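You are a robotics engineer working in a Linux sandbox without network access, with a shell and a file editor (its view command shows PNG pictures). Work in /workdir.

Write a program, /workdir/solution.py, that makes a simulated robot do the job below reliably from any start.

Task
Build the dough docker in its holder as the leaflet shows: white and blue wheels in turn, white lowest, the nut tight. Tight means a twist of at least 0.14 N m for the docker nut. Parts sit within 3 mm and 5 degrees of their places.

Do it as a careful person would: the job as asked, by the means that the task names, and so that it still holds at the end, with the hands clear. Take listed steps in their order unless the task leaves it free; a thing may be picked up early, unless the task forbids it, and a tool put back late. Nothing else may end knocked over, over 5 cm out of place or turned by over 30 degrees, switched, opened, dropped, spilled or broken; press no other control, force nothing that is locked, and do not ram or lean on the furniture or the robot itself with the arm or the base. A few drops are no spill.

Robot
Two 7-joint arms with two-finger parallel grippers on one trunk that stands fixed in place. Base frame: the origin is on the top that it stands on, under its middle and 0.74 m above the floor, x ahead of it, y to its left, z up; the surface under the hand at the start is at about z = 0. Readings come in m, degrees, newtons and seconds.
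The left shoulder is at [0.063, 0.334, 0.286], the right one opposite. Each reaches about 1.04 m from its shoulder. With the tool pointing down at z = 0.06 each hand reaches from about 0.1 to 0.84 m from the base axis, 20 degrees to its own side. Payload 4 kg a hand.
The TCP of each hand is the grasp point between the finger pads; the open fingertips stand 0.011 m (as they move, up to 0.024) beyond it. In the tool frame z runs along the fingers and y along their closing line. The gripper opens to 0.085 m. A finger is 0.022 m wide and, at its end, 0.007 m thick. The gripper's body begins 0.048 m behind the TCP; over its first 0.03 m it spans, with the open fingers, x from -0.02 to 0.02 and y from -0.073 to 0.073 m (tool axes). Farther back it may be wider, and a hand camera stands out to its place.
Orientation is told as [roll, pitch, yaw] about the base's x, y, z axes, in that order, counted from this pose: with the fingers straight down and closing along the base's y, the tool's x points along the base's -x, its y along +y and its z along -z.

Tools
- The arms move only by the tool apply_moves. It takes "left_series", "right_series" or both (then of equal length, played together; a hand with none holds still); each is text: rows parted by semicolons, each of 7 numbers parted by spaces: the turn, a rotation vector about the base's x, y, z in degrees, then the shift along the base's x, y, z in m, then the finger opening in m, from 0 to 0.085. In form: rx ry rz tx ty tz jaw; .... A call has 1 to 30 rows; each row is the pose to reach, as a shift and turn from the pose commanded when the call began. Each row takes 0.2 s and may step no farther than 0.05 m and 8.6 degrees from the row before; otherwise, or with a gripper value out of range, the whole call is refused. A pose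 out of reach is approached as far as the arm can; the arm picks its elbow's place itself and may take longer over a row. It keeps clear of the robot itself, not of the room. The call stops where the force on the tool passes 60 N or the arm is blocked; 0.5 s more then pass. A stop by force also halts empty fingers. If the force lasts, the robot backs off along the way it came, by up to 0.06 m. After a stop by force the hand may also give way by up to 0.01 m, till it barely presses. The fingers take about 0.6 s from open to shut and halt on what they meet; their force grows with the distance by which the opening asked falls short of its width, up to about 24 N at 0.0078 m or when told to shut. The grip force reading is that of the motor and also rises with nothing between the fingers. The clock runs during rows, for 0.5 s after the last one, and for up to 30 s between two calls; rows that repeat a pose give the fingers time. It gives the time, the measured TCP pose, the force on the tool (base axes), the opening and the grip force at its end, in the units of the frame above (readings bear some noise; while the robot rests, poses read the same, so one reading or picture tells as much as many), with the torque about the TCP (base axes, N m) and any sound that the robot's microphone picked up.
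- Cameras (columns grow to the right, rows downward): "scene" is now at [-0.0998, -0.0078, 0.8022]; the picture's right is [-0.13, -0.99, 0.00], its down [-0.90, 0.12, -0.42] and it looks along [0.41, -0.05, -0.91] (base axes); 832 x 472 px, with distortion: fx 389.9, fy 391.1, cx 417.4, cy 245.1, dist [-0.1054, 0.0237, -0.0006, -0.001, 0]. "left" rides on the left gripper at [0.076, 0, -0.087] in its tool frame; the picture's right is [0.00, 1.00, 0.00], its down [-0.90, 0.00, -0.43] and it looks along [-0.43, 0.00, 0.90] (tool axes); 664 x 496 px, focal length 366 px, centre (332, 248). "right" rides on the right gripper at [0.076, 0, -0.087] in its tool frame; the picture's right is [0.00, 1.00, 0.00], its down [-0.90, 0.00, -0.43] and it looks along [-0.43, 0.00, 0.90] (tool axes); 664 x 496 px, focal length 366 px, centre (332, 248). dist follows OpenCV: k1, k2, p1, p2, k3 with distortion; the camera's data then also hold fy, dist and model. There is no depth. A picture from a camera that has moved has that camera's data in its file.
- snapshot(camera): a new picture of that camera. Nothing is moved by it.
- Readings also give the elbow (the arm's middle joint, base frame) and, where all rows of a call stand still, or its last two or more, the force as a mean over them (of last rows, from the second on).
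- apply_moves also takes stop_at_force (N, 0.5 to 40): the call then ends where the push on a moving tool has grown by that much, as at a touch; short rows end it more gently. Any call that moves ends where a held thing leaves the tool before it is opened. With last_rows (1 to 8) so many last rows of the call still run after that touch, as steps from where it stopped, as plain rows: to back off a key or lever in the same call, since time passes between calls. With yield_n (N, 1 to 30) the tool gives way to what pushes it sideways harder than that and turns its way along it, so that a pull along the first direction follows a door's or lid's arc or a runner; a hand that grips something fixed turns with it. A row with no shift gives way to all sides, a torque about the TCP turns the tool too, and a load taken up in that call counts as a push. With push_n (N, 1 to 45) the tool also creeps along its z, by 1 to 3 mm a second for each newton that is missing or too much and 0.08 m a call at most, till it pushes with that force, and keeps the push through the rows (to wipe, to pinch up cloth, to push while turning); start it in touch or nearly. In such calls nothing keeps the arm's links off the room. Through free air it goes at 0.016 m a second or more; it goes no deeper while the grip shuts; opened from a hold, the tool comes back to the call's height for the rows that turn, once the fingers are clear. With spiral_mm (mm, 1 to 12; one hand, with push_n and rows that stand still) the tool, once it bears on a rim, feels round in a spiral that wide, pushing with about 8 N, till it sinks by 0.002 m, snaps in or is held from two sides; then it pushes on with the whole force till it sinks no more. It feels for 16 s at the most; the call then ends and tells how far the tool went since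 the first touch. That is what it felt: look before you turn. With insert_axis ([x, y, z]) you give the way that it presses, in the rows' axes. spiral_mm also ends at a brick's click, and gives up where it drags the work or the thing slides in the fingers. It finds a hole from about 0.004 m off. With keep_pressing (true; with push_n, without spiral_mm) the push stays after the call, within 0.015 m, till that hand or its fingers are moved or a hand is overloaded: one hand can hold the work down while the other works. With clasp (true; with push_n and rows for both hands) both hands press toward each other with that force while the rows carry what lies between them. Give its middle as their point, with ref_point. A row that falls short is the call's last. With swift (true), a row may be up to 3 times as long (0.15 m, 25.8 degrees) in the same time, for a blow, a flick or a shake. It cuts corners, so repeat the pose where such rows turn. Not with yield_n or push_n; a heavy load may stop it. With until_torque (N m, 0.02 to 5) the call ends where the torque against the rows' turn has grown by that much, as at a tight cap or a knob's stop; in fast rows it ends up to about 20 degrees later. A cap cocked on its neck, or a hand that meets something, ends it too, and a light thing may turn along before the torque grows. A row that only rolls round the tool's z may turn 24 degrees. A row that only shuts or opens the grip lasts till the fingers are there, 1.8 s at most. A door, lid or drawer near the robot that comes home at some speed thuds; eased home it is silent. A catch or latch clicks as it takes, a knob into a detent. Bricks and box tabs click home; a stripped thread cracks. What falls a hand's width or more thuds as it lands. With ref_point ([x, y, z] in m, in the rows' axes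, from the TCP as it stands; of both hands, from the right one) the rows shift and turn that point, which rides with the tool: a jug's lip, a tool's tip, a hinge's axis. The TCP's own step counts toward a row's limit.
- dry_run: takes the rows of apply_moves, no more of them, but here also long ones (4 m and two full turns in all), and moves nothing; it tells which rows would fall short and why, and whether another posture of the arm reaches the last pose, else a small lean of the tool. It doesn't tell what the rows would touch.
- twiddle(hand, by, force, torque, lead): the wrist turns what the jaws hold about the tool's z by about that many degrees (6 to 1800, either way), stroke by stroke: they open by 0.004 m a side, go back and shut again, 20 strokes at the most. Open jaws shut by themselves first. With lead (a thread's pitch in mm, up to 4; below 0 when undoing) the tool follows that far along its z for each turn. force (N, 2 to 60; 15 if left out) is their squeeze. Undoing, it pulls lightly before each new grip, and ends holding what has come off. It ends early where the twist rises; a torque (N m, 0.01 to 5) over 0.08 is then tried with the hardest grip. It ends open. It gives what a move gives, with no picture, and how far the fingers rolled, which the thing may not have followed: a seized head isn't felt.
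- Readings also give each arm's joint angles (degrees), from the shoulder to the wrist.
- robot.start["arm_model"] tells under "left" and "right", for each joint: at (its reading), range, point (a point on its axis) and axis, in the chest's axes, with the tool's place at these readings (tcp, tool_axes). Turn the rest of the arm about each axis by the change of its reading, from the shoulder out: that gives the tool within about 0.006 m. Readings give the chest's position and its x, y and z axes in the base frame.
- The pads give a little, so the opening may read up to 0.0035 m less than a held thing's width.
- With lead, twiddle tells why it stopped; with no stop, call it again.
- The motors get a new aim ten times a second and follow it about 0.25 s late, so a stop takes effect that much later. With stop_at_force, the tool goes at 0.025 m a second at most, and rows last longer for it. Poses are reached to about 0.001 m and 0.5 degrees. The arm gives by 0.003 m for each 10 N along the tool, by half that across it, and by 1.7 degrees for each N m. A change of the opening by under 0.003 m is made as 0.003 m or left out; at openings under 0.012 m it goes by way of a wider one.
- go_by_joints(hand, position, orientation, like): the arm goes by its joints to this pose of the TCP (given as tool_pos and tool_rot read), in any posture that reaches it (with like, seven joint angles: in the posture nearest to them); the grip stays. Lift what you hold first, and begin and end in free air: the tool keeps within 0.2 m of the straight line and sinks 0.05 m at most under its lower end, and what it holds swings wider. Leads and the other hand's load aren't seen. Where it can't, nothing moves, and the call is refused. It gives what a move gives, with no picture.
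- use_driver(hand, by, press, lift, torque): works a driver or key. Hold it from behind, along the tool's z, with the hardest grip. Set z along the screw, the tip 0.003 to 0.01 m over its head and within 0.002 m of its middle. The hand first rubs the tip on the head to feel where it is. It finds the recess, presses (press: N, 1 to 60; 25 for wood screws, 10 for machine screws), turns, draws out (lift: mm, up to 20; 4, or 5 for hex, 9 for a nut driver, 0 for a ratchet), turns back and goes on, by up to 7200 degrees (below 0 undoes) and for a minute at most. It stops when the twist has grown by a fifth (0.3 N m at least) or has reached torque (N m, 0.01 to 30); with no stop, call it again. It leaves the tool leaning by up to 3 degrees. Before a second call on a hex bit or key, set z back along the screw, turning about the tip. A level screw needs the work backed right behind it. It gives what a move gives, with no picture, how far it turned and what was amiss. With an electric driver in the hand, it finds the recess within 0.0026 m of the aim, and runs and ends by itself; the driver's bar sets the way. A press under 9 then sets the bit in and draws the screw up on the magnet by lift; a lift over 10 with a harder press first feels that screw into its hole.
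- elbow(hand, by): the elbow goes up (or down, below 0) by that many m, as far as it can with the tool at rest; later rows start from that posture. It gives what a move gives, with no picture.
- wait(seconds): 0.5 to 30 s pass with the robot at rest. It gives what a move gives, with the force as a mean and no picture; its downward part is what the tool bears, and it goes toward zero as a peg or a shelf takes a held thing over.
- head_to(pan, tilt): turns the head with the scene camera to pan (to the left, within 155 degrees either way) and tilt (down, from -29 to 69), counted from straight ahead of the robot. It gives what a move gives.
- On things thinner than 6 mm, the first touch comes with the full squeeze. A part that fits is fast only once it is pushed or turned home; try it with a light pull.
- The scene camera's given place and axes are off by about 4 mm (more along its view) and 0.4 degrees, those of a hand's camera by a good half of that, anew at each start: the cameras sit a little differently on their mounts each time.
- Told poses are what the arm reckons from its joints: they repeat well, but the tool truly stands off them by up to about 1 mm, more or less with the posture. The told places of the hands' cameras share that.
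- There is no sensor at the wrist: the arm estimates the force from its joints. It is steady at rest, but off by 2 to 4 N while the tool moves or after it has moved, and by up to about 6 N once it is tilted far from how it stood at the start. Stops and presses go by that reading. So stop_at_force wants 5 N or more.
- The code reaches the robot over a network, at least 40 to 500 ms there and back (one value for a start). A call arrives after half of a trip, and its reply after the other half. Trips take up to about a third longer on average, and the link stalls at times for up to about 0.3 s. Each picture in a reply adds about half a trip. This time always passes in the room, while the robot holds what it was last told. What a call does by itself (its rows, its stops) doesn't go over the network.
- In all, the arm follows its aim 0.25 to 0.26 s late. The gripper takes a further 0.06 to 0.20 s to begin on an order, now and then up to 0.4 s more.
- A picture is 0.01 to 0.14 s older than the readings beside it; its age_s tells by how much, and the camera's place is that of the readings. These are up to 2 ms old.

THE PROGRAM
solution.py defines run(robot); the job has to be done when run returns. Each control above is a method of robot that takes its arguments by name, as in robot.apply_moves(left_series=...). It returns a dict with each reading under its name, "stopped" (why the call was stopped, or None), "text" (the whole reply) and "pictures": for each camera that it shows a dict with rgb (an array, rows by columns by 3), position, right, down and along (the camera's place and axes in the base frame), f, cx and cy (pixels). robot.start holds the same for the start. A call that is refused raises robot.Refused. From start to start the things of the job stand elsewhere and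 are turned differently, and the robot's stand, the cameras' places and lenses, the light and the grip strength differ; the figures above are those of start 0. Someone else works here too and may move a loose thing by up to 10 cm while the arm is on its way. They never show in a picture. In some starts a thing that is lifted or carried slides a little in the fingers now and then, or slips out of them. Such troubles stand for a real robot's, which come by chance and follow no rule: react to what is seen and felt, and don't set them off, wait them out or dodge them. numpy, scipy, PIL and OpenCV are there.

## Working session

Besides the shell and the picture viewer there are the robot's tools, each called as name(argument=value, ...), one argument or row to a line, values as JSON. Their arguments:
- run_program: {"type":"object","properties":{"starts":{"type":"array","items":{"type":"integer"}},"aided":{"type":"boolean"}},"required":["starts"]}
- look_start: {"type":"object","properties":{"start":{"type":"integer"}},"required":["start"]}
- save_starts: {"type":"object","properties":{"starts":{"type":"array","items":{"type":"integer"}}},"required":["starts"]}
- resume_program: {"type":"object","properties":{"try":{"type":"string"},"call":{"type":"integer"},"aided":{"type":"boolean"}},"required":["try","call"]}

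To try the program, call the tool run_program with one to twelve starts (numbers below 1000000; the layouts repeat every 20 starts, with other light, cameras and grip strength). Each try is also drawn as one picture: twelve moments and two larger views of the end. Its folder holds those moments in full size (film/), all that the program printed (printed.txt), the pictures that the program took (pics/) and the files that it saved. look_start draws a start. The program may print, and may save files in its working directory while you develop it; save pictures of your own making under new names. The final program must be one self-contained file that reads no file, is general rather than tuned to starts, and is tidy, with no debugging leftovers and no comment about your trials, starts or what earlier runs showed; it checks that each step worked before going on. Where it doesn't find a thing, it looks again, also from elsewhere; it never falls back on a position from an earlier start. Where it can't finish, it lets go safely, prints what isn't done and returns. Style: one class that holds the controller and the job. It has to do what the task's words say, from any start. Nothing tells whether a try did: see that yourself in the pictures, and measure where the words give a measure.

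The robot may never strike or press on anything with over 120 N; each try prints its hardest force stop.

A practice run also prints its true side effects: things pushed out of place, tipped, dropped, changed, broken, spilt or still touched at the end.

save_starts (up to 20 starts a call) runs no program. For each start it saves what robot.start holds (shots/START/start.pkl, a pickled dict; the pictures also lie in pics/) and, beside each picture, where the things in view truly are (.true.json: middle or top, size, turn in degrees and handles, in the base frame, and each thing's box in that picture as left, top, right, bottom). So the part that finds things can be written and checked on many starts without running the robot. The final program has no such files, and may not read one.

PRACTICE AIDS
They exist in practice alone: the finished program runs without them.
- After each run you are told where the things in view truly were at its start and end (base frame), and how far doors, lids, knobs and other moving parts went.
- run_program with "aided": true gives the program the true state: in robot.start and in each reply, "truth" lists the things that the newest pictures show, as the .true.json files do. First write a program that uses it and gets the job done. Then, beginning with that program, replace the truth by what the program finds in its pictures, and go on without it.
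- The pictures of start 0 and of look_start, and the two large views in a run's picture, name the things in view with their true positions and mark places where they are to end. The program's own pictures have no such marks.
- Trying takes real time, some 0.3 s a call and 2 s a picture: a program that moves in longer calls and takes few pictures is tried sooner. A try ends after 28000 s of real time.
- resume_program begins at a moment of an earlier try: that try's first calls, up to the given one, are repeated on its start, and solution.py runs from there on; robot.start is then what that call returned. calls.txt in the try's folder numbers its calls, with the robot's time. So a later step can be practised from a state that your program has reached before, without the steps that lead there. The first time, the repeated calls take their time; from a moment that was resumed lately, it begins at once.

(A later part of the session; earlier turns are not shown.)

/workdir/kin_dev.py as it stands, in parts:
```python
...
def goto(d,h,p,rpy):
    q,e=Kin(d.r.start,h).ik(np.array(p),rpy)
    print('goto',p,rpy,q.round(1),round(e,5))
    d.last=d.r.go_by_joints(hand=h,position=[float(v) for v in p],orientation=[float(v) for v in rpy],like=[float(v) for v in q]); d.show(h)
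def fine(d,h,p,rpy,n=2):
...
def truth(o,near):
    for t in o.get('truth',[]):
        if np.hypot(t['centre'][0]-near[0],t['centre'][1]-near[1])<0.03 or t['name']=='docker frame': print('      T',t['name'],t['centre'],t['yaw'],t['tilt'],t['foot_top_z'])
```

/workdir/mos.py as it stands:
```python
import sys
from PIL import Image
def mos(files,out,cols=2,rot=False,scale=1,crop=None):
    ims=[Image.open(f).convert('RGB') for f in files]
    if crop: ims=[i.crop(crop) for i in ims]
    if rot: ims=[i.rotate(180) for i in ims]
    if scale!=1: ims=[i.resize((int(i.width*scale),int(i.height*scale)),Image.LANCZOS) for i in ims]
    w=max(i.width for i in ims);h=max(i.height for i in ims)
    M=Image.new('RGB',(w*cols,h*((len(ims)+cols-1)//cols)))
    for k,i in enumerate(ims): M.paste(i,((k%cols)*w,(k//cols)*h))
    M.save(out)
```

```bash
cd /workdir; head -22 runs/003_start0/printed.txt; python3 -c "
from mos import mos
r='runs/003_start0/'
mos([r+f'b{i}.png' for i in (0,1,3,5,6,7)],'pics/x1.png',cols=3,scale=0.9)
"
```

```text
goto [0.33, 0.22, 0.35] [0, 0, -90] [  21.9   -2.6    0.   101.1    0.    81.5 -111.9] 0.0
13.4 left [0.3298, 0.2203, 0.3504] [0.1, -0.1, -90.0] F [0.4, -0.5, 1.1] T [0.12, -0.01, 0.06] gap 0.0851 0.0 q [23.4, -2.8, 1.5, 101.3, 0.0, 81.4, -111.9] None []
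   >> []
goto [0.16, -0.1, 0.3] [0, 0, 120] [  66.2   -6.7    0.   114.2    0.    72.6 -126.2] 0.0
28.1 right [0.1602, -0.0996, 0.3005] [-0.1, -0.1, 120.1] F [2.4, -1.7, 1.1] T [0.07, 0.29, 0.23] gap 0.0851 0.0 q [63.7, -6.7, -2.1, 114.0, -0.3, 72.5, -125.6] None []
   >> []
goto [0.1, -0.066, 0.12] [0, 0, 120] [  81.1   13.5    0.   134.1   -0.    32.4 -141.1] 0.0
31.8 right [0.0997, -0.066, 0.1198] [-0.1, 0.0, 120.1] F [1.6, -1.2, 4.2] T [0.17, 0.07, 0.22] gap 0.0851 0.1 q [79.5, 13.6, -2.1, 134.1, 1.0, 32.3, -142.3] None []
33.0 right [0.1006, -0.0669, 0.0605] [0.0, 0.0, 120.1] F [0.6, 0.4, 0.8] T [-0.01, 0.07, 0.28] gap 0.0452 0.0 q [80.1, 24.2, -1.1, 138.4, 1.6, 17.5, -142.6] None []
34.6 right [0.0993, -0.0652, 0.0252] [-0.1, 0.0, 120.1] F [0.9, -0.6, 0.8] T [0.07, 0.03, 0.02] gap 0.0452 0.0 q [81.1, 31.3, -0.3, 139.7, 1.3, 8.9, -142.6] None []
35.6 right [0.1006, -0.0658, 0.025] [-0.1, 0.0, 119.6] F [1.7, -0.6, 0.7] T [-0.13, 0.3, 0.16] gap 0.0452 0.1 q [80.8, 31.4, -0.2, 139.8, 1.2, 8.7, -142.6] None []
37.6 right [0.1005, -0.0657, 0.025] [-0.1, 0.0, 119.6] F [1.7, -0.6, 0.7] T [-0.14, 0.3, 0.17] gap 0.0 18.9 q [80.9, 31.4, -0.2, 139.8, 1.2, 8.7, -142.6] None []
   >> ["right joints allow a turn about the tool's z of: [110.0, -360.0]"]
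      T docker frame [0.345, -0.122, 0.097] -90.0 0 [0.014, 0.179]
39.6 right [0.0995, -0.0662, 0.121] [0.4, -0.1, 120.2] F [1.1, -1.0, -1.2] T [0.1, 0.24, 0.21] gap 0.0 19.3 q [79.7, 13.5, -1.2, 133.8, -0.2, 32.9, -140.5] None []
      T docker frame [0.345, -0.122, 0.097] -90.0 0 [0.014, 0.179]
goto [0.3, -0.034, 0.26] [0, 0, 90] [  50.8   12.8    0.   101.     0.    66.2 -140.8] 0.0
43.0 right [0.3006, -0.0337, 0.2604] [-0.1, 0.0, 90.0] F [0.1, 1.0, -1.2] T [-0.24, 0.06, 0.07] gap 0.0 19.3 q [51.2, 12.8, 0.5, 100.8, 0.0, 66.3, -140.7] None []
44.2 right [0.3445, -0.0334, 0.2144] [0.1, 0.2, 90.1] F [0.1, -0.4, 0.3] T [0.08, -0.06, 0.17] gap 0.0 20.0 q [47.5, 19.5, 1.9, 100.8, -0.6, 59.9, -135.3] None []
45.2 right [0.3444, -0.0325, 0.2157] [-0.1, 0.1, 90.1] F [0.7, 0.2, -0.2] T [-0.1, 0.04, 0.13] gap 0.0 19.5 q [47.6, 19.3, 1.9, 100.8, -0.5, 59.9, -135.5] None []
46.2 right [0.3454, -0.0335, 0.2143] [-0.2, -0.4, 89.6] F [0.8, 0.9, 0.0] T [-0.21, 0.04, 0.17] gap 0.0 18.7 q [47.3, 19.2, 2.0, 101.3, -0.9, 59.1, -135.3] None []
      T docker frame [0.345, -0.122, 0.097] -90.0 0 [0.014, 0.179]
```

View /workdir/pics/x1.png

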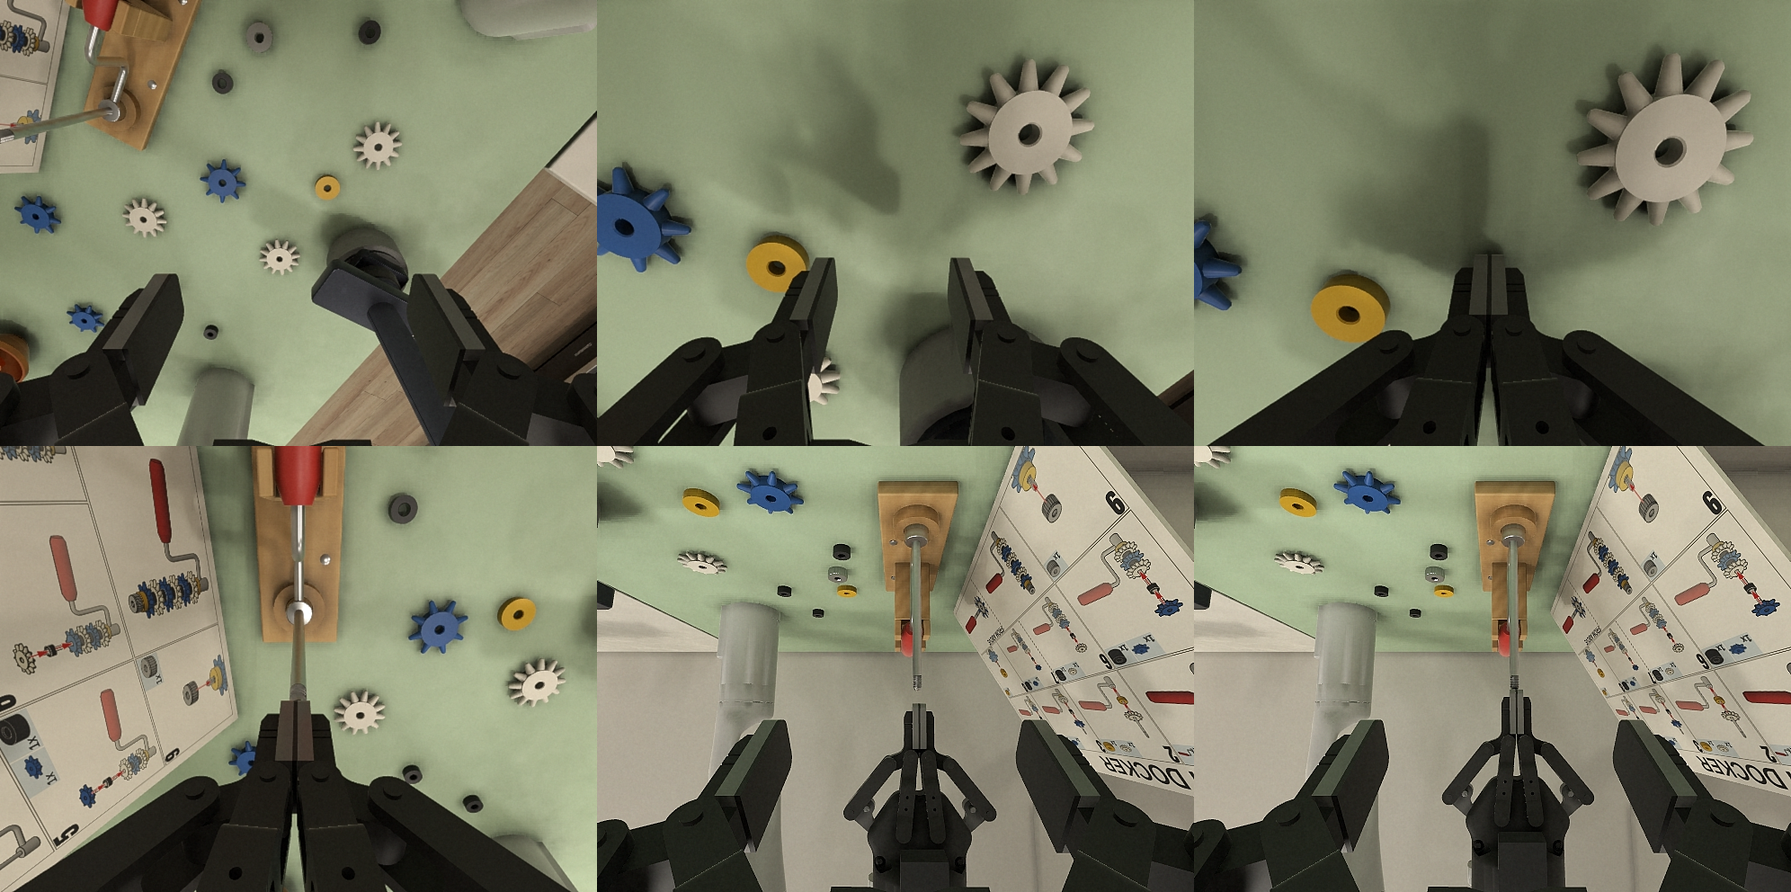

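View /workdir/runs/003_start0/film.png

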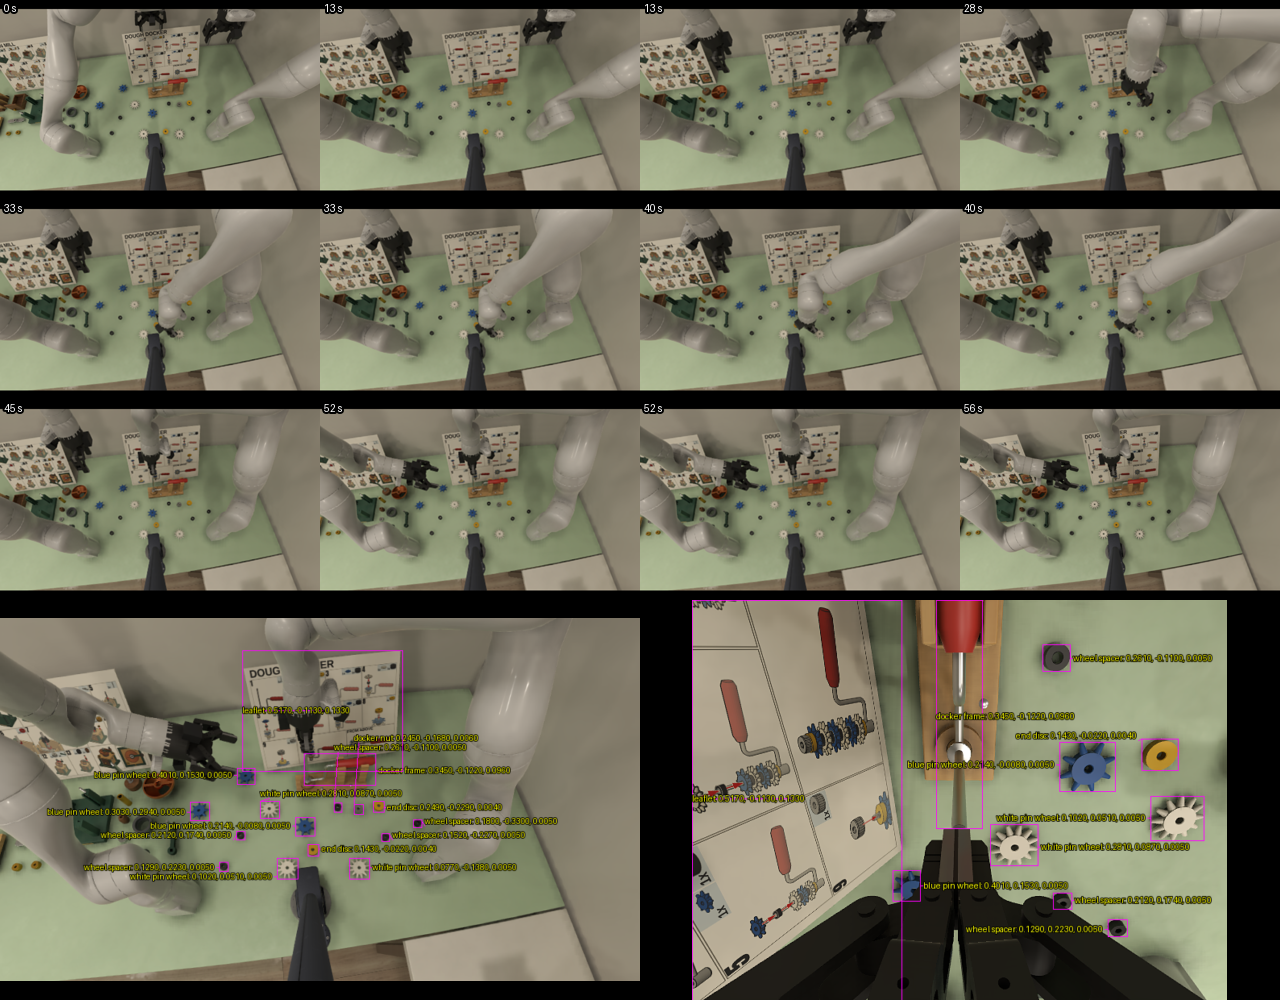

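```bash
cd /workdir; cat > base_dev.py <<'E'
import numpy as np, pickle, time
from PIL import Image
from scipy.spatial.transform import Rotation as Rot
R0=np.diag([-1.,1.,-1.])
class Dev:
    def __init__(s,robot):
        s.r=robot; s.last=robot.start; s.n=0
        s.jaw={h:min(0.085,robot.start[h+'_finger_gap']) for h in('left','right')}
        s.cmd={h:s.pose(h) for h in('left','right')}
    def pose(s,h):
        return np.array(s.last[h+'_tool_pos']),Rot.from_euler('xyz',s.last[h+'_tool_rot'],degrees=True)
    def move(s,h,p=None,rpy=None,jaw=None,step=0.04,hold=0,**kw):
        p0,r0=s.cmd[h]
        p=p0 if p is None else np.array(p,float)
        r=r0 if rpy is None else Rot.from_euler('xyz',rpy,degrees=True)
        if jaw is not None: s.jaw[h]=jaw
        rv=np.degrees((r*r0.inv()).as_rotvec()); d=p-p0
        n=max(1,int(np.ceil(max(np.linalg.norm(d)/step,np.linalg.norm(rv)/8))))
        assert n<=30
        rows=[np.r_[rv*k/n,d*k/n,s.jaw[h]] for k in list(range(1,n+1))+[n]*hold]
        s.last=s.r.apply_moves(**{h+'_series':';'.join(' '.join(f'{v:.5f}' for v in q) for q in rows)},**kw)
        s.cmd[h]=(p,r)
        if s.last['stopped'] and np.linalg.norm(d)>1e-5:
            u=d/np.linalg.norm(d); s.cmd[h]=(p0+u*((s.pose(h)[0]-p0)@u),r)
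        if 'push_n' in kw: s.cmd[h]=(s.pose(h)[0],r)
        s.show(h)
        return s.last
    def show(s,h):
        L=s.last
        print(L['t'],h,L[h+'_tool_pos'],L[h+'_tool_rot'],'err',((s.pose(h)[0]-s.cmd[h][0])*1000).round(1),'F',L[h+'_contact_force'],'gap',L[h+'_finger_gap'],L[h+'_gripper_force'],(L['stopped'] or '')[:200])
        x=[l for l in L['text'].split('\n') if not l.startswith(('left','right','chest','head','t:','stopped'))]
        if x: print('   >>',x)
    def snap(s,c,name):
        o=s.r.snapshot(camera=c); p=o['pictures'][c]
        Image.fromarray(p['rgb']).save(name+'.png')
        pickle.dump(o,open(name+'.pkl','wb'))
        return o
E
sed -i 's/like=\[float(v) for v in q\]); d.show(h)/like=[float(v) for v in q]); d.cmd[h]=(np.array(p,float),Rot.from_euler("xyz",rpy,degrees=True)); d.show(h)/' kin_dev.py
cat >> kin_dev.py <<'E'
def find(o,name,near):
    c=[t for t in o['truth'] if name in t['name']]
    return min(c,key=lambda t:np.hypot(t['centre'][0]-near[0],t['centre'][1]-near[1]))
def pick(d,h,name,near,yaw,z,op,tag,dx=0):
    goto(d,h,[*near,0.22],[0,0,yaw])
    d.move(h,[*near,0.08],jaw=op)
    t=find(d.snap(h,tag+'0'),name,near); print(t)
    c=np.array(t['centre'][:2])+dx*np.array([np.cos(np.radians(yaw)),np.sin(np.radians(yaw))])
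    d.move(h,[*c,0.06]); d.move(h,[*c,z],step=0.01); d.snap(h,tag+'1')
    d.move(h,jaw=0.0); truth(d.snap(h,tag+'2'),c)
    d.move(h,[*c,0.23]); truth(d.snap(h,tag+'3'),c)
E
cat base_dev.py kin_dev.py > solution.py; cat >> solution.py <<'E'
def run(robot):
    d=Dev(robot)
    goto(d,'left',[0.33,0.22,0.35],[0,0,-90])
    goto(d,'left',[0.33,0.14,0.22],[0,-55,-90])
    pick(d,'right','end disc',(0.1,-0.066),120,0.0255,0.045,'b')
    ax=np.array((0.345,-0.033))
    goto(d,'right',[*ax,0.23],[0,0,90])
    d.move('right',[*ax,0.21])
    truth(d.snap('right','c0'),ax); d.snap('left','c1')
    for k,off in enumerate([(0,0),(1,0),(2,0),(3,0),(-1,0),(-2,0),(-3,0),(0,1),(0,2),(0,3),(0,-1),(0,-2),(0,-3)]):
        a=ax+np.array(off)/1000
        print('OFF',off)
        d.move('right',[*a,0.208])
        o=d.move('right',[*a,0.185],step=0.003,stop_at_force=6)
        truth(d.snap('left',f'd{k}'),ax)
        d.move('right',[*a,0.208],step=0.01)
E
```

```text
(no output)
```

run_program(
  starts=[0],
  aided=true,
)

```text
start 0: the program ran to its end; ended at 106 s after 68 calls; force stops 1, the hardest at 60 N; side effects: none; picture: runs/004_start0/film.png
truly, at the start (base frame, m): end disc middle [0.1, -0.066, 0.004], turned 96.0 degrees; white pin wheel middle [0.077, -0.138, 0.005], turned 7.0 degrees; wheel spacer middle [0.129, 0.223, 0.005], turned 146.0 degrees; blue pin wheel middle [0.214, -0.008, 0.005], turned 22.0 degrees; wheel spacer middle [0.212, 0.174, 0.005], turned -40.0 degrees; white pin wheel middle [0.102, 0.051, 0.005], turned -53.0 degrees; wheel spacer middle [0.152, -0.227, 0.005], turned 66.0 degrees; blue pin wheel middle [0.303, 0.294, 0.005], turned 2.0 degrees; wheel spacer middle [0.18, -0.33, 0.005], turned -123.0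 degrees; white pin wheel middle [0.281, 0.087, 0.005], turned 20.0 degrees; wheel spacer middle [0.261, -0.11, 0.005], turned 88.0 degrees; blue pin wheel middle [0.401, 0.153, 0.005], turned 98.0 degrees; end disc middle [0.249, -0.229, 0.004], turned -179.0 degrees; docker nut middle [0.245, -0.168, 0.006], turned -177.0 degrees; leaflet middle [0.517, -0.113, 0.133], turned -88.0 degrees; docker frame middle [0.345, -0.122, 0.097], turned -90.0 degrees
truly, at the end (base frame, m): end disc middle [0.03, -0.082, 0.004], turned 95.0 degrees; white pin wheel middle [0.077, -0.138, 0.005], turned 7.0 degrees; wheel spacer middle [0.129, 0.223, 0.005], turned 146.0 degrees; blue pin wheel middle [0.214, -0.008, 0.005], turned 22.0 degrees; wheel spacer middle [0.212, 0.174, 0.005], turned -40.0 degrees; white pin wheel middle [0.102, 0.051, 0.005], turned -53.0 degrees; wheel spacer middle [0.152, -0.227, 0.005], turned 66.0 degrees; blue pin wheel middle [0.303, 0.294, 0.005], turned 2.0 degrees; wheel spacer middle [0.18, -0.33, 0.005], turned -123.0 degrees; white pin wheel middle [0.281, 0.087, 0.005], turned 20.0 degrees; wheel spacer middle [0.261, -0.11, 0.005], turned 88.0 degrees; blue pin wheel middle [0.401, 0.153, 0.005], turned 98.0 degrees; end disc middle [0.249, -0.229, 0.004], turned -179.0 degrees; docker nut middle [0.245, -0.168, 0.006], turned -177.0 degrees; docker frame middle [0.345, -0.122, 0.097], turned -90.0 degrees; leaflet middle [0.517, -0.113, 0.133], turned -88.0 degrees
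he tool changed by as much as was asked; the commanded pose now lies on the row's line, as far along as the tool got
   >> ['stops so far: 1, the hardest at 60 N']
      T docker frame [0.345, -0.122, 0.096] -90.0 0 [0.014, 0.179]
92.8 right [0.3452, -0.0302, 0.2078] [0.1, 0.2, 90.1] err [ 0.2 -0.2 -0.2] F [2.2, -0.5, -0.9] gap 0.0 19.2 
   >> ['stops so far: 1, the hardest at 60 N']
OFF (0, -1)
93.7 right [0.3449, -0.0334, 0.2075] [0.1, 0.2, 90.0] err [-0.1  0.6 -0.5] F [-0.1, 0.9, 0.6] gap 0.0 19.7 
   >> ['stops so far: 1, the hardest at 60 N']
95.4 right [0.3454, -0.034, 0.2024] [0.1, 0.2, 90.1] err [0.4 0.  0. ] F [1.0, -2.4, 1.6] gap 0.0 18.9 stopped in row 4 (right hand): the force on the tool changed by as much as was asked; the commanded pose now lies on the row's line, as far along as the tool got
   >> ['stops so far: 1, the hardest at 60 N']
      T docker frame [0.345, -0.122, 0.096] -90.0 0 [0.014, 0.179]
97.3 right [0.3453, -0.034, 0.2078] [0.1, 0.2, 90.1] err [ 0.3  0.  -0.2] F [1.1, -2.3, -1.0] gap 0.0 19.2 
   >> ['stops so far: 1, the hardest at 60 N']
OFF (0, -2)
98.4 right [0.3449, -0.0351, 0.2073] [0.1, 0.2, 90.1] err [-0.1 -0.1 -0.7] F [0.8, -0.5, -0.2] gap 0.0 18.7 
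   >> ['stops so far: 1, the hardest at 60 N']
100.1 right [0.3453, -0.0349, 0.2022] [0.1, 0.2, 90.1] err [0.3 0.1 0. ] F [0.2, -1.4, 1.2] gap 0.0 19.7 stopped in row 4 (right hand): the force on the tool changed by as much as was asked; the commanded pose now lies on the row's line, as far along as the tool got
   >> ['stops so far: 1, the hardest at 60 N']
      T docker frame [0.345, -0.122, 0.096] -90.0 0 [0.014, 0.179]
101.7 right [0.3452, -0.0349, 0.2079] [0.1, 0.2, 90.1] err [ 0.2  0.1 -0.1] F [-0.5, 0.9, -1.7] gap 0.0 19.2 
   >> ['stops so far: 1, the hardest at 60 N']
OFF (0, -3)
102.7 right [0.345, -0.0359, 0.2077] [0.1, 0.2, 90.1] err [ 0.   0.1 -0.3] F [-0.3, 0.0, 0.6] gap 0.0 18.9 
   >> ['stops so far: 1, the hardest at 60 N']
104.3 right [0.3455, -0.0356, 0.2022] [0.1, 0.2, 90.1] err [0.5 0.4 0. ] F [-0.3, -0.1, 0.9] gap 0.0 19.7 stopped in row 4 (right hand): the force on the tool changed by as much as was asked; the commanded pose now lies on the row's line, as far along as the tool got
   >> ['stops so far: 1, the hardest at 60 N']
      T docker frame [0.345, -0.122, 0.096] -90.0 0 [0.014, 0.179]
105.9 right [0.3451, -0.0359, 0.2079] [0.1, 0.2, 90.1] err [ 0.1  0.1 -0.1] F [0.4, -0.6, -0.9] gap 0.0 19.1 
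   >> ['stops so far: 1, the hardest at 60 N']
```

```bash
cd /workdir; cut -c1-170 runs/004_start0/printed.txt
```

```text
goto [0.33, 0.22, 0.35] [0, 0, -90] [  21.9   -2.6    0.   101.1    0.    81.5 -111.9] 0.0
13.4 left [0.3298, 0.2197, 0.3499] [0.2, 0.0, -90.1] err [-0.2 -0.3 -0.1] F [0.6, -0.6, 0.9] gap 0.0851 0.0 
goto [0.33, 0.14, 0.22] [0, -55, -90] [-13.9  19.9  -0.6 134.8 -62.3  63.9 -27.6] 0.0
18.6 left [0.33, 0.14, 0.2201] [-0.1, -55.0, -89.9] err [0.  0.  0.1] F [-0.1, 0.6, 0.9] gap 0.0851 0.1 
goto [0.1, -0.066, 0.22] [0, 0, 120] [  81.1    1.     0.   123.3    0.    55.7 -141.1] 0.0
34.0 right [0.0998, -0.066, 0.2204] [-0.2, 0.1, 120.1] err [-0.2  0.   0.4] F [1.6, 0.5, -0.1] gap 0.0851 0.1 
35.6 right [0.1001, -0.0668, 0.0799] [-0.1, 0.3, 120.1] err [ 0.1 -0.8 -0.1] F [0.0, 0.7, 1.3] gap 0.0452 0.0 
{'name': 'end disc', 'centre': [0.046, -0.079, 0.004], 'size': [0.03, 0.029, 0.008], 'yaw': 94.0, 'tilt': 0, 'foot_top_z': [0.0, 0.008]}
37.5 right [0.0461, -0.0796, 0.0598] [-0.1, 0.1, 120.0] err [ 0.1 -0.6 -0.2] F [2.1, 0.1, 0.2] gap 0.0452 0.0 
39.1 right [0.0455, -0.0791, 0.0287] [0.4, -0.1, 120.1] err [-0.5 -0.1  3.2] F [1.1, -0.2, 12.0] gap 0.0464 2.0 
40.9 right [0.0441, -0.0804, 0.0315] [0.7, -0.1, 120.2] err [-1.9 -1.4  6. ] F [-1.3, 0.6, 0.1] gap 0.0239 0.2 stopped in row 1 (right hand): the force on the tool passed
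   >> ['stops so far: 1, the hardest at 60 N']
      T end disc [0.03, -0.082, 0.004] 95.0 0 [0.0, 0.008]
      T docker frame [0.345, -0.122, 0.097] -90.0 0 [0.014, 0.179]
43.6 right [0.0441, -0.0806, 0.2355] [0.4, -0.4, 120.2] err [-1.9 -1.6  5.5] F [1.4, 0.2, -0.5] gap 0.0 19.1 
   >> ['stops so far: 1, the hardest at 60 N']
      T end disc [0.03, -0.082, 0.004] 95.0 0 [0.0, 0.008]
      T docker frame [0.345, -0.122, 0.097] -90.0 0 [0.014, 0.179]
goto [np.float64(0.345), np.float64(-0.033), 0.23] [0, 0, 90] [  46.    18.4    0.    99.2    0.    62.4 -136. ] 0.0
47.2 right [0.3459, -0.0327, 0.2299] [0.2, 0.2, 90.0] err [ 0.9  0.3 -0.1] F [-0.4, 1.1, -0.2] gap 0.0 19.1 
   >> ['stops so far: 1, the hardest at 60 N']
48.2 right [0.3445, -0.0332, 0.2103] [0.1, 0.2, 90.1] err [-0.5 -0.2  0.3] F [0.7, -0.7, 2.2] gap 0.0 19.7 
   >> ['stops so far: 1, the hardest at 60 N']
      T docker frame [0.345, -0.122, 0.097] -90.0 0 [0.014, 0.179]
OFF (0, 0)
50.6 right [0.3447, -0.0332, 0.2078] [0.1, 0.2, 90.1] err [-0.3 -0.2 -0.2] F [0.8, -0.1, 2.7] gap 0.0 19.5 
   >> ['stops so far: 1, the hardest at 60 N']
52.4 right [0.3451, -0.033, 0.2021] [0.1, 0.2, 90.1] err [0.1 0.  0. ] F [0.6, -0.1, 1.5] gap 0.0 19.3 stopped in row 5 (right hand): the force on the tool changed by as 
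   >> ['stops so far: 1, the hardest at 60 N']
      T docker frame [0.345, -0.122, 0.096] -90.0 0 [0.014, 0.179]
54.0 right [0.3451, -0.0329, 0.208] [0.1, 0.2, 90.1] err [0.1 0.1 0. ] F [-0.8, -0.4, -0.6] gap 0.0 19.2 
   >> ['stops so far: 1, the hardest at 60 N']
OFF (1, 0)
55.0 right [0.3463, -0.0332, 0.208] [0.1, 0.2, 90.0] err [ 0.3 -0.2  0. ] F [-0.2, -1.1, -1.0] gap 0.0 19.2 
   >> ['stops so far: 1, the hardest at 60 N']
56.6 right [0.3461, -0.0335, 0.2023] [0.1, 0.2, 90.1] err [ 0.1 -0.5  0. ] F [0.3, -0.4, 2.5] gap 0.0 19.3 stopped in row 4 (right hand): the force on the tool changed by
   >> ['stops so far: 1, the hardest at 60 N']
      T docker frame [0.345, -0.122, 0.096] -90.0 0 [0.014, 0.179]
58.3 right [0.3461, -0.0324, 0.2084] [0.1, 0.2, 90.1] err [0.1 0.6 0.4] F [0.4, -1.1, -1.0] gap 0.0 19.5 
   >> ['stops so far: 1, the hardest at 60 N']
OFF (2, 0)
59.3 right [0.3469, -0.0327, 0.2081] [0.1, 0.2, 90.0] err [-0.1  0.3  0.1] F [0.3, -2.0, -0.9] gap 0.0 19.5 
   >> ['stops so far: 1, the hardest at 60 N']
60.9 right [0.3469, -0.0331, 0.2021] [0.1, 0.2, 90.0] err [-0.1 -0.1  0. ] F [1.8, -0.4, 1.8] gap 0.0 19.4 stopped in row 4 (right hand): the force on the tool changed by
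   >> ['stops so far: 1, the hardest at 60 N']
      T docker frame [0.345, -0.122, 0.096] -90.0 0 [0.014, 0.179]
62.6 right [0.3465, -0.0328, 0.2081] [0.1, 0.2, 90.1] err [-0.5  0.2  0.1] F [0.5, -0.3, -0.2] gap 0.0 19.0 
   >> ['stops so far: 1, the hardest at 60 N']
OFF (3, 0)
63.6 right [0.3482, -0.0333, 0.2083] [0.1, 0.2, 90.0] err [ 0.2 -0.3  0.3] F [-0.7, 0.3, 0.0] gap 0.0 19.1 
   >> ['stops so far: 1, the hardest at 60 N']
65.2 right [0.348, -0.0331, 0.2023] [0.1, 0.2, 90.1] err [ 0.  -0.1  0. ] F [0.9, 1.0, 0.6] gap 0.0 19.0 stopped in row 4 (right hand): the force on the tool changed by a
   >> ['stops so far: 1, the hardest at 60 N']
      T docker frame [0.345, -0.122, 0.096] -90.0 0 [0.014, 0.179]
66.8 right [0.3483, -0.0332, 0.2077] [0.1, 0.2, 90.1] err [ 0.3 -0.2 -0.3] F [0.1, 0.0, -1.0] gap 0.0 19.4 
   >> ['stops so far: 1, the hardest at 60 N']
OFF (-1, 0)
67.8 right [0.3437, -0.033, 0.208] [0.1, 0.2, 90.1] err [-0.3  0.   0. ] F [1.8, -0.9, -0.2] gap 0.0 19.2 
   >> ['stops so far: 1, the hardest at 60 N']
69.5 right [0.344, -0.0331, 0.2021] [0.1, 0.2, 90.0] err [ 0.  -0.1  0. ] F [0.5, -1.9, 0.2] gap 0.0 19.3 stopped in row 4 (right hand): the force on the tool changed by 
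   >> ['stops so far: 1, the hardest at 60 N']
      T docker frame [0.345, -0.122, 0.096] -90.0 0 [0.014, 0.179]
71.1 right [0.3441, -0.0329, 0.2078] [0.1, 0.2, 90.1] err [ 0.1  0.1 -0.2] F [-0.3, -0.1, 0.0] gap 0.0 19.2 
   >> ['stops so far: 1, the hardest at 60 N']
OFF (-2, 0)
72.2 right [0.3428, -0.033, 0.2078] [0.1, 0.2, 90.1] err [-0.2  0.  -0.2] F [-0.1, 0.0, 0.5] gap 0.0 19.5 
   >> ['stops so far: 1, the hardest at 60 N']
74.0 right [0.3435, -0.0331, 0.202] [0.1, 0.2, 90.0] err [ 0.5 -0.1  0. ] F [0.7, -0.7, -0.2] gap 0.0 19.3 stopped in row 4 (right hand): the force on the tool changed by
   >> ['stops so far: 1, the hardest at 60 N']
      T docker frame [0.345, -0.122, 0.096] -90.0 0 [0.014, 0.179]
75.6 right [0.3434, -0.0332, 0.2082] [0.1, 0.2, 90.1] err [ 0.4 -0.2  0.2] F [0.0, -0.8, -0.8] gap 0.0 18.8 
   >> ['stops so far: 1, the hardest at 60 N']
OFF (-3, 0)
76.6 right [0.342, -0.0331, 0.2081] [0.1, 0.2, 90.1] err [ 0.  -0.1  0.1] F [0.0, -1.8, 0.7] gap 0.0 20.0 
   >> ['stops so far: 1, the hardest at 60 N']
78.3 right [0.3428, -0.033, 0.2022] [0.1, 0.2, 90.0] err [0.8 0.  0. ] F [0.4, -0.7, 0.6] gap 0.0 18.9 stopped in row 5 (right hand): the force on the tool changed by as 
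   >> ['stops so far: 1, the hardest at 60 N']
      T docker frame [0.345, -0.122, 0.096] -90.0 0 [0.014, 0.179]
80.0 right [0.3419, -0.0328, 0.2078] [0.1, 0.2, 90.0] err [-0.1  0.2 -0.2] F [-0.4, 0.1, -1.6] gap 0.0 19.4 
   >> ['stops so far: 1, the hardest at 60 N']
OFF (0, 1)
81.0 right [0.3451, -0.0323, 0.2078] [0.1, 0.2, 90.0] err [ 0.1 -0.3 -0.2] F [-0.7, -1.7, -1.2] gap 0.0 19.0 
   >> ['stops so far: 1, the hardest at 60 N']
82.7 right [0.3454, -0.0322, 0.2022] [0.1, 0.2, 90.1] err [ 0.4 -0.2  0. ] F [-0.3, 0.0, 2.0] gap 0.0 19.3 stopped in row 4 (right hand): the force on the tool changed by
   >> ['stops so far: 1, the hardest at 60 N']
      T docker frame [0.345, -0.122, 0.096] -90.0 0 [0.014, 0.179]
84.2 right [0.3454, -0.0315, 0.2079] [0.1, 0.2, 90.1] err [ 0.4  0.5 -0.1] F [0.2, -0.7, -1.0] gap 0.0 19.2 
   >> ['stops so far: 1, the hardest at 60 N']
OFF (0, 2)
85.2 right [0.3455, -0.0308, 0.2079] [0.1, 0.2, 90.1] err [ 0.5  0.2 -0.1] F [0.8, -0.4, 1.0] gap 0.0 19.7 
   >> ['stops so far: 1, the hardest at 60 N']
86.9 right [0.3452, -0.0308, 0.2023] [0.1, 0.2, 90.1] err [0.2 0.2 0. ] F [1.2, 0.6, 1.2] gap 0.0 19.3 stopped in row 5 (right hand): the force on the tool changed by as 
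   >> ['stops so far: 1, the hardest at 60 N']
      T docker frame [0.345, -0.122, 0.096] -90.0 0 [0.014, 0.179]
88.5 right [0.3451, -0.0309, 0.2079] [0.1, 0.2, 90.1] err [ 0.1  0.1 -0.1] F [1.9, 0.3, -1.5] gap 0.0 20.1 
   >> ['stops so far: 1, the hardest at 60 N']
OFF (0, 3)
89.5 right [0.3451, -0.0301, 0.2075] [0.1, 0.2, 90.1] err [ 0.1 -0.1 -0.5] F [0.6, -0.5, -0.5] gap 0.0 19.6 
   >> ['stops so far: 1, the hardest at 60 N']
91.1 right [0.3451, -0.0303, 0.2022] [0.1, 0.2, 90.1] err [ 0.1 -0.3  0. ] F [0.9, 0.1, 1.1] gap 0.0 19.0 stopped in row 4 (right hand): the force on the tool changed by 
   >> ['stops so far: 1, the hardest at 60 N']
      T docker frame [0.345, -0.122, 0.096] -90.0 0 [0.014, 0.179]
92.8 right [0.3452, -0.0302, 0.2078] [0.1, 0.2, 90.1] err [ 0.2 -0.2 -0.2] F [2.2, -0.5, -0.9] gap 0.0 19.2 
   >> ['stops so far: 1, the hardest at 60 N']
OFF (0, -1)
93.7 right [0.3449, -0.0334, 0.2075] [0.1, 0.2, 90.0] err [-0.1  0.6 -0.5] F [-0.1, 0.9, 0.6] gap 0.0 19.7 
   >> ['stops so far: 1, the hardest at 60 N']
95.4 right [0.3454, -0.034, 0.2024] [0.1, 0.2, 90.1] err [0.4 0.  0. ] F [1.0, -2.4, 1.6] gap 0.0 18.9 stopped in row 4 (right hand): the force on the tool changed by as 
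   >> ['stops so far: 1, the hardest at 60 N']
      T docker frame [0.345, -0.122, 0.096] -90.0 0 [0.014, 0.179]
97.3 right [0.3453, -0.034, 0.2078] [0.1, 0.2, 90.1] err [ 0.3  0.  -0.2] F [1.1, -2.3, -1.0] gap 0.0 19.2 
   >> ['stops so far: 1, the hardest at 60 N']
OFF (0, -2)
98.4 right [0.3449, -0.0351, 0.2073] [0.1, 0.2, 90.1] err [-0.1 -0.1 -0.7] F [0.8, -0.5, -0.2] gap 0.0 18.7 
   >> ['stops so far: 1, the hardest at 60 N']
100.1 right [0.3453, -0.0349, 0.2022] [0.1, 0.2, 90.1] err [0.3 0.1 0. ] F [0.2, -1.4, 1.2] gap 0.0 19.7 stopped in row 4 (right hand): the force on the tool changed by a
   >> ['stops so far: 1, the hardest at 60 N']
      T docker frame [0.345, -0.122, 0.096] -90.0 0 [0.014, 0.179]
101.7 right [0.3452, -0.0349, 0.2079] [0.1, 0.2, 90.1] err [ 0.2  0.1 -0.1] F [-0.5, 0.9, -1.7] gap 0.0 19.2 
   >> ['stops so far: 1, the hardest at 60 N']
OFF (0, -3)
102.7 right [0.345, -0.0359, 0.2077] [0.1, 0.2, 90.1] err [ 0.   0.1 -0.3] F [-0.3, 0.0, 0.6] gap 0.0 18.9 
   >> ['stops so far: 1, the hardest at 60 N']
104.3 right [0.3455, -0.0356, 0.2022] [0.1, 0.2, 90.1] err [0.5 0.4 0. ] F [-0.3, -0.1, 0.9] gap 0.0 19.7 stopped in row 4 (right hand): the force on the tool changed by 
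   >> ['stops so far: 1, the hardest at 60 N']
      T docker frame [0.345, -0.122, 0.096] -90.0 0 [0.014, 0.179]
105.9 right [0.3451, -0.0359, 0.2079] [0.1, 0.2, 90.1] err [ 0.1  0.1 -0.1] F [0.4, -0.6, -0.9] gap 0.0 19.1 
   >> ['stops so far: 1, the hardest at 60 N']
```

```bash
cd /workdir; python3 -c "
from mos import mos
r='runs/004_start0/'
mos([r+f'b{i}.png' for i in (0,1,3)],'pics/x1.png',cols=3,scale=0.8)
from PIL import Image
Image.open('runs/003_start0/b0.png').crop((300,200,560,496)).resize((780,888)).save('pics/x2.png')
"
```

```text
(no output)
```

View /workdir/pics/x1.png

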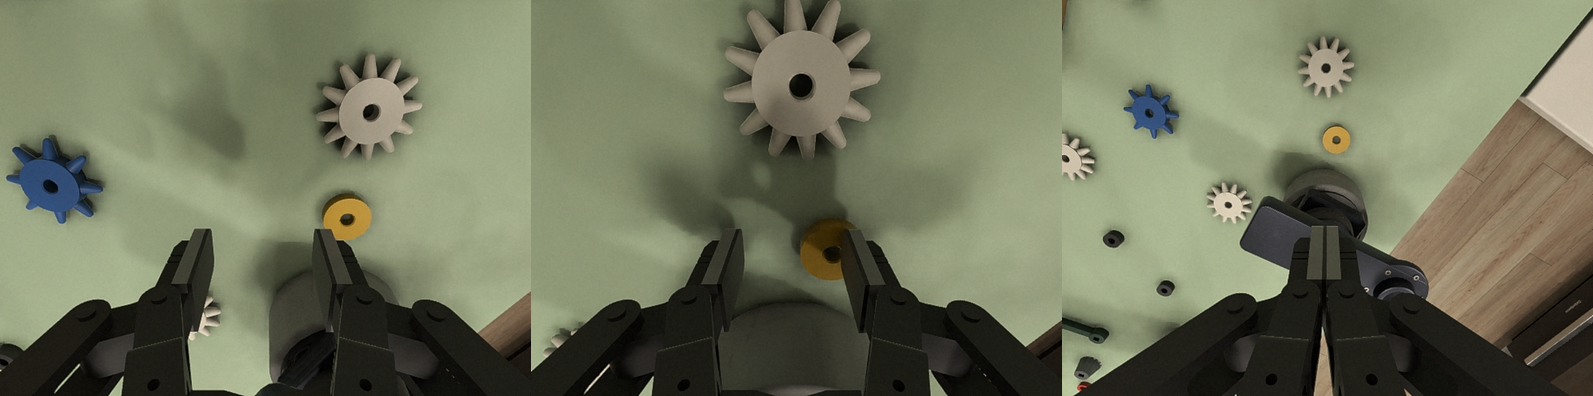

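```bash
cd /workdir; sed -i "s/(L\['stopped'\] or '')\[:200\])/(L['stopped'] or '')[:s.n or 40])/; s/'t:','stopped'))/'t:','stopped','stops so'))/" base_dev.py
python3 - <<'E'
s=open('/workdir/kin_dev.py').read()
i=s.index('def pick(')
s=s[:i]+'''def pick(d,h,name,near,yaw,z,op,tag,dx=0):
    goto(d,h,[*near,0.22],[0,0,yaw])
    d.move(h,[*near,0.08],jaw=op)
    c=np.array(near)
    for k in range(6):
        t=find(d.snap(h,tag+'0'),name,c); c2=np.array(t['centre'][:2])
        if k and np.linalg.norm(c2-c)<0.0005: break
        c=c2; d.move(h,[*c,0.06])
    c=c+dx*np.array([np.cos(np.radians(yaw)),np.sin(np.radians(yaw))])
    d.move(h,[*c,0.04]); d.move(h,[*c,z],step=0.005,stop_at_force=8); d.snap(h,tag+'1')
    d.move(h,jaw=0.0); truth(d.snap(h,tag+'2'),c)
    d.move(h,[*c,0.23]); truth(d.snap(h,tag+'3'),c)
'''
s=s.replace(" or t['name']=='docker frame'"," or (t['name']=='docker frame' and (t['tilt'] or t['yaw']!=-90))").replace("    print('goto',p,rpy,q.round(1),round(e,5))\n","")
open('/workdir/kin_dev.py','w').write(s)
E
cat base_dev.py kin_dev.py > solution.py; cat >> solution.py <<'E'
def run(robot):
    d=Dev(robot)
    goto(d,'left',[0.33,0.22,0.35],[0,0,-90])
    goto(d,'left',[0.06,0.12,0.2],[0,-40,-110]); d.snap('left','m0')
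    goto(d,'left',[0.17,0.1,0.25],[0,-30,-150]); d.snap('left','m1')
    goto(d,'left',[0.33,0.22,0.35],[0,0,-90])
    goto(d,'left',[0.33,0.14,0.22],[0,-55,-90])
    pick(d,'right','end disc',(0.1,-0.066),120,0.0255,0.045,'b')
    ax=np.array((0.345,-0.033))
    goto(d,'right',[*ax,0.23],[0,0,90])
    d.move('right',[*ax,0.21])
    truth(d.snap('right','c0'),ax); d.snap('left','c1')
    if d.last['right_finger_gap']<0.02: return
    for k,off in enumerate([(0,0),(1,0),(2,0),(3,0),(-1,0),(-2,0),(-3,0),(0,1),(0,2),(0,3),(0,-1),(0,-2),(0,-3)]):
        a=ax+np.array(off)/1000
        print('OFF',off)
        show=d.show; d.show=lambda h:0
        d.move('right',[*a,0.208]); d.show=show
        o=d.move('right',[*a,0.185],step=0.003,stop_at_force=6)
        truth(d.snap('left',f'd{k}'),ax)
        d.show=lambda h:0; d.move('right',[*a,0.208],step=0.01); d.show=show
E
```

```text
(no output)
```

run_program(
  starts=[0],
  aided=true,
)

```text
start 0: the program crashed; ended at 14 s after 2 calls; force stops 0; side effects: none; picture: runs/005_start0/film.png
truly, at the start (base frame, m): end disc middle [0.1, -0.066, 0.004], turned 96.0 degrees; white pin wheel middle [0.077, -0.138, 0.005], turned 7.0 degrees; wheel spacer middle [0.129, 0.223, 0.005], turned 146.0 degrees; blue pin wheel middle [0.214, -0.008, 0.005], turned 22.0 degrees; wheel spacer middle [0.212, 0.174, 0.005], turned -40.0 degrees; white pin wheel middle [0.102, 0.051, 0.005], turned -53.0 degrees; wheel spacer middle [0.152, -0.227, 0.005], turned 66.0 degrees; blue pin wheel middle [0.303, 0.294, 0.005], turned 2.0 degrees; wheel spacer middle [0.18, -0.33, 0.005], turned -123.0 degrees; white pin wheel middle [0.281, 0.087, 0.005], turned 20.0 degrees; wheel spacer middle [0.261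, -0.11, 0.005], turned 88.0 degrees; blue pin wheel middle [0.401, 0.153, 0.005], turned 98.0 degrees; end disc middle [0.249, -0.229, 0.004], turned -179.0 degrees; docker nut middle [0.245, -0.168, 0.006], turned -177.0 degrees; leaflet middle [0.517, -0.113, 0.133], turned -88.0 degrees; docker frame middle [0.345, -0.122, 0.097], turned -90.0 degrees
truly, at the end (base frame, m): end disc middle [0.1, -0.066, 0.004], turned 96.0 degrees; white pin wheel middle [0.077, -0.138, 0.005], turned 7.0 degrees; wheel spacer middle [0.129, 0.223, 0.005], turned 146.0 degrees; blue pin wheel middle [0.214, -0.008, 0.005], turned 22.0 degrees; wheel spacer middle [0.212, 0.174, 0.005], turned -40.0 degrees; white pin wheel middle [0.102, 0.051, 0.005], turned -53.0 degrees; wheel spacer middle [0.152, -0.227, 0.005], turned 66.0 degrees; blue pin wheel middle [0.303, 0.294, 0.005], turned 2.0 degrees; wheel spacer middle [0.18, -0.33, 0.005], turned -123.0 degrees; white pin wheel middle [0.281, 0.087, 0.005], turned 20.0 degrees; wheel spacer middle [0.261, -0.11, 0.005], turned 88.0 degrees; blue pin wheel middle [0.401, 0.153, 0.005], turned 98.0 degrees; end disc middle [0.249, -0.229, 0.004], turned -179.0 degrees; docker nut middle [0.245, -0.168, 0.006], turned -177.0 degrees; docker frame middle [0.345, -0.122, 0.097], turned -90.0 degrees; copper hopper middle [0.39, 0.408, 0.022], turned -90.0 degrees
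13.4 left [0.3303, 0.2198, 0.3499] [-0.1, 0.0, -90.1] err [ 0.3 -0.2 -0.1] F [0.4, -0.7, 1.2] gap 0.0851 0.0 
Traceback (most recent call last):
  File "solution.py", line 97, in run
    goto(d,'left',[0.06,0.12,0.2],[0,-40,-110]); d.snap('left','m0')
    ~~~~^^^^^^^^^^^^^^^^^^^^^^^^^^^^^^^^^^^^^^^
  File "solution.py", line 71, in goto
    d.last=d.r.go_by_joints(hand=h,position=[float(v) for v in p],orientation=[float(v) for v in rpy],like=[float(v) for v in q]); d.cmd[h]=(np.array(p,float),Rot.from_euler("xyz",rpy,degrees=True)); d.show(h)
           ~~~~~~~~~~~~~~~~^^^^^^^^^^^^^^^^^^^^^^^^^^^^^^^^^^^^^^^^^^^^^^^^^^^^^^^^^^^^^^^^^^^^^^^^^^^^^^^^^^^^^^^^^^^^^^^^^^^^^^
Refused: it found no way there; nothing moved
```

```bash
cd /workdir; python3 - <<'E'
s=open('solution.py').read()
s=s.replace("goto(d,'left',[0.06,0.12,0.2],[0,-40,-110]); d.snap('left','m0')","goto(d,'left',[0.15,0.08,0.28],[0,0,-130]); d.snap('left','m0')")
s=s.replace("goto(d,'left',[0.17,0.1,0.25],[0,-30,-150]); d.snap('left','m1')","goto(d,'left',[0.12,0.0,0.25],[0,-25,-160]); d.snap('left','m1')")
open('solution.py','w').write(s)
E
```

```text
(no output)
```

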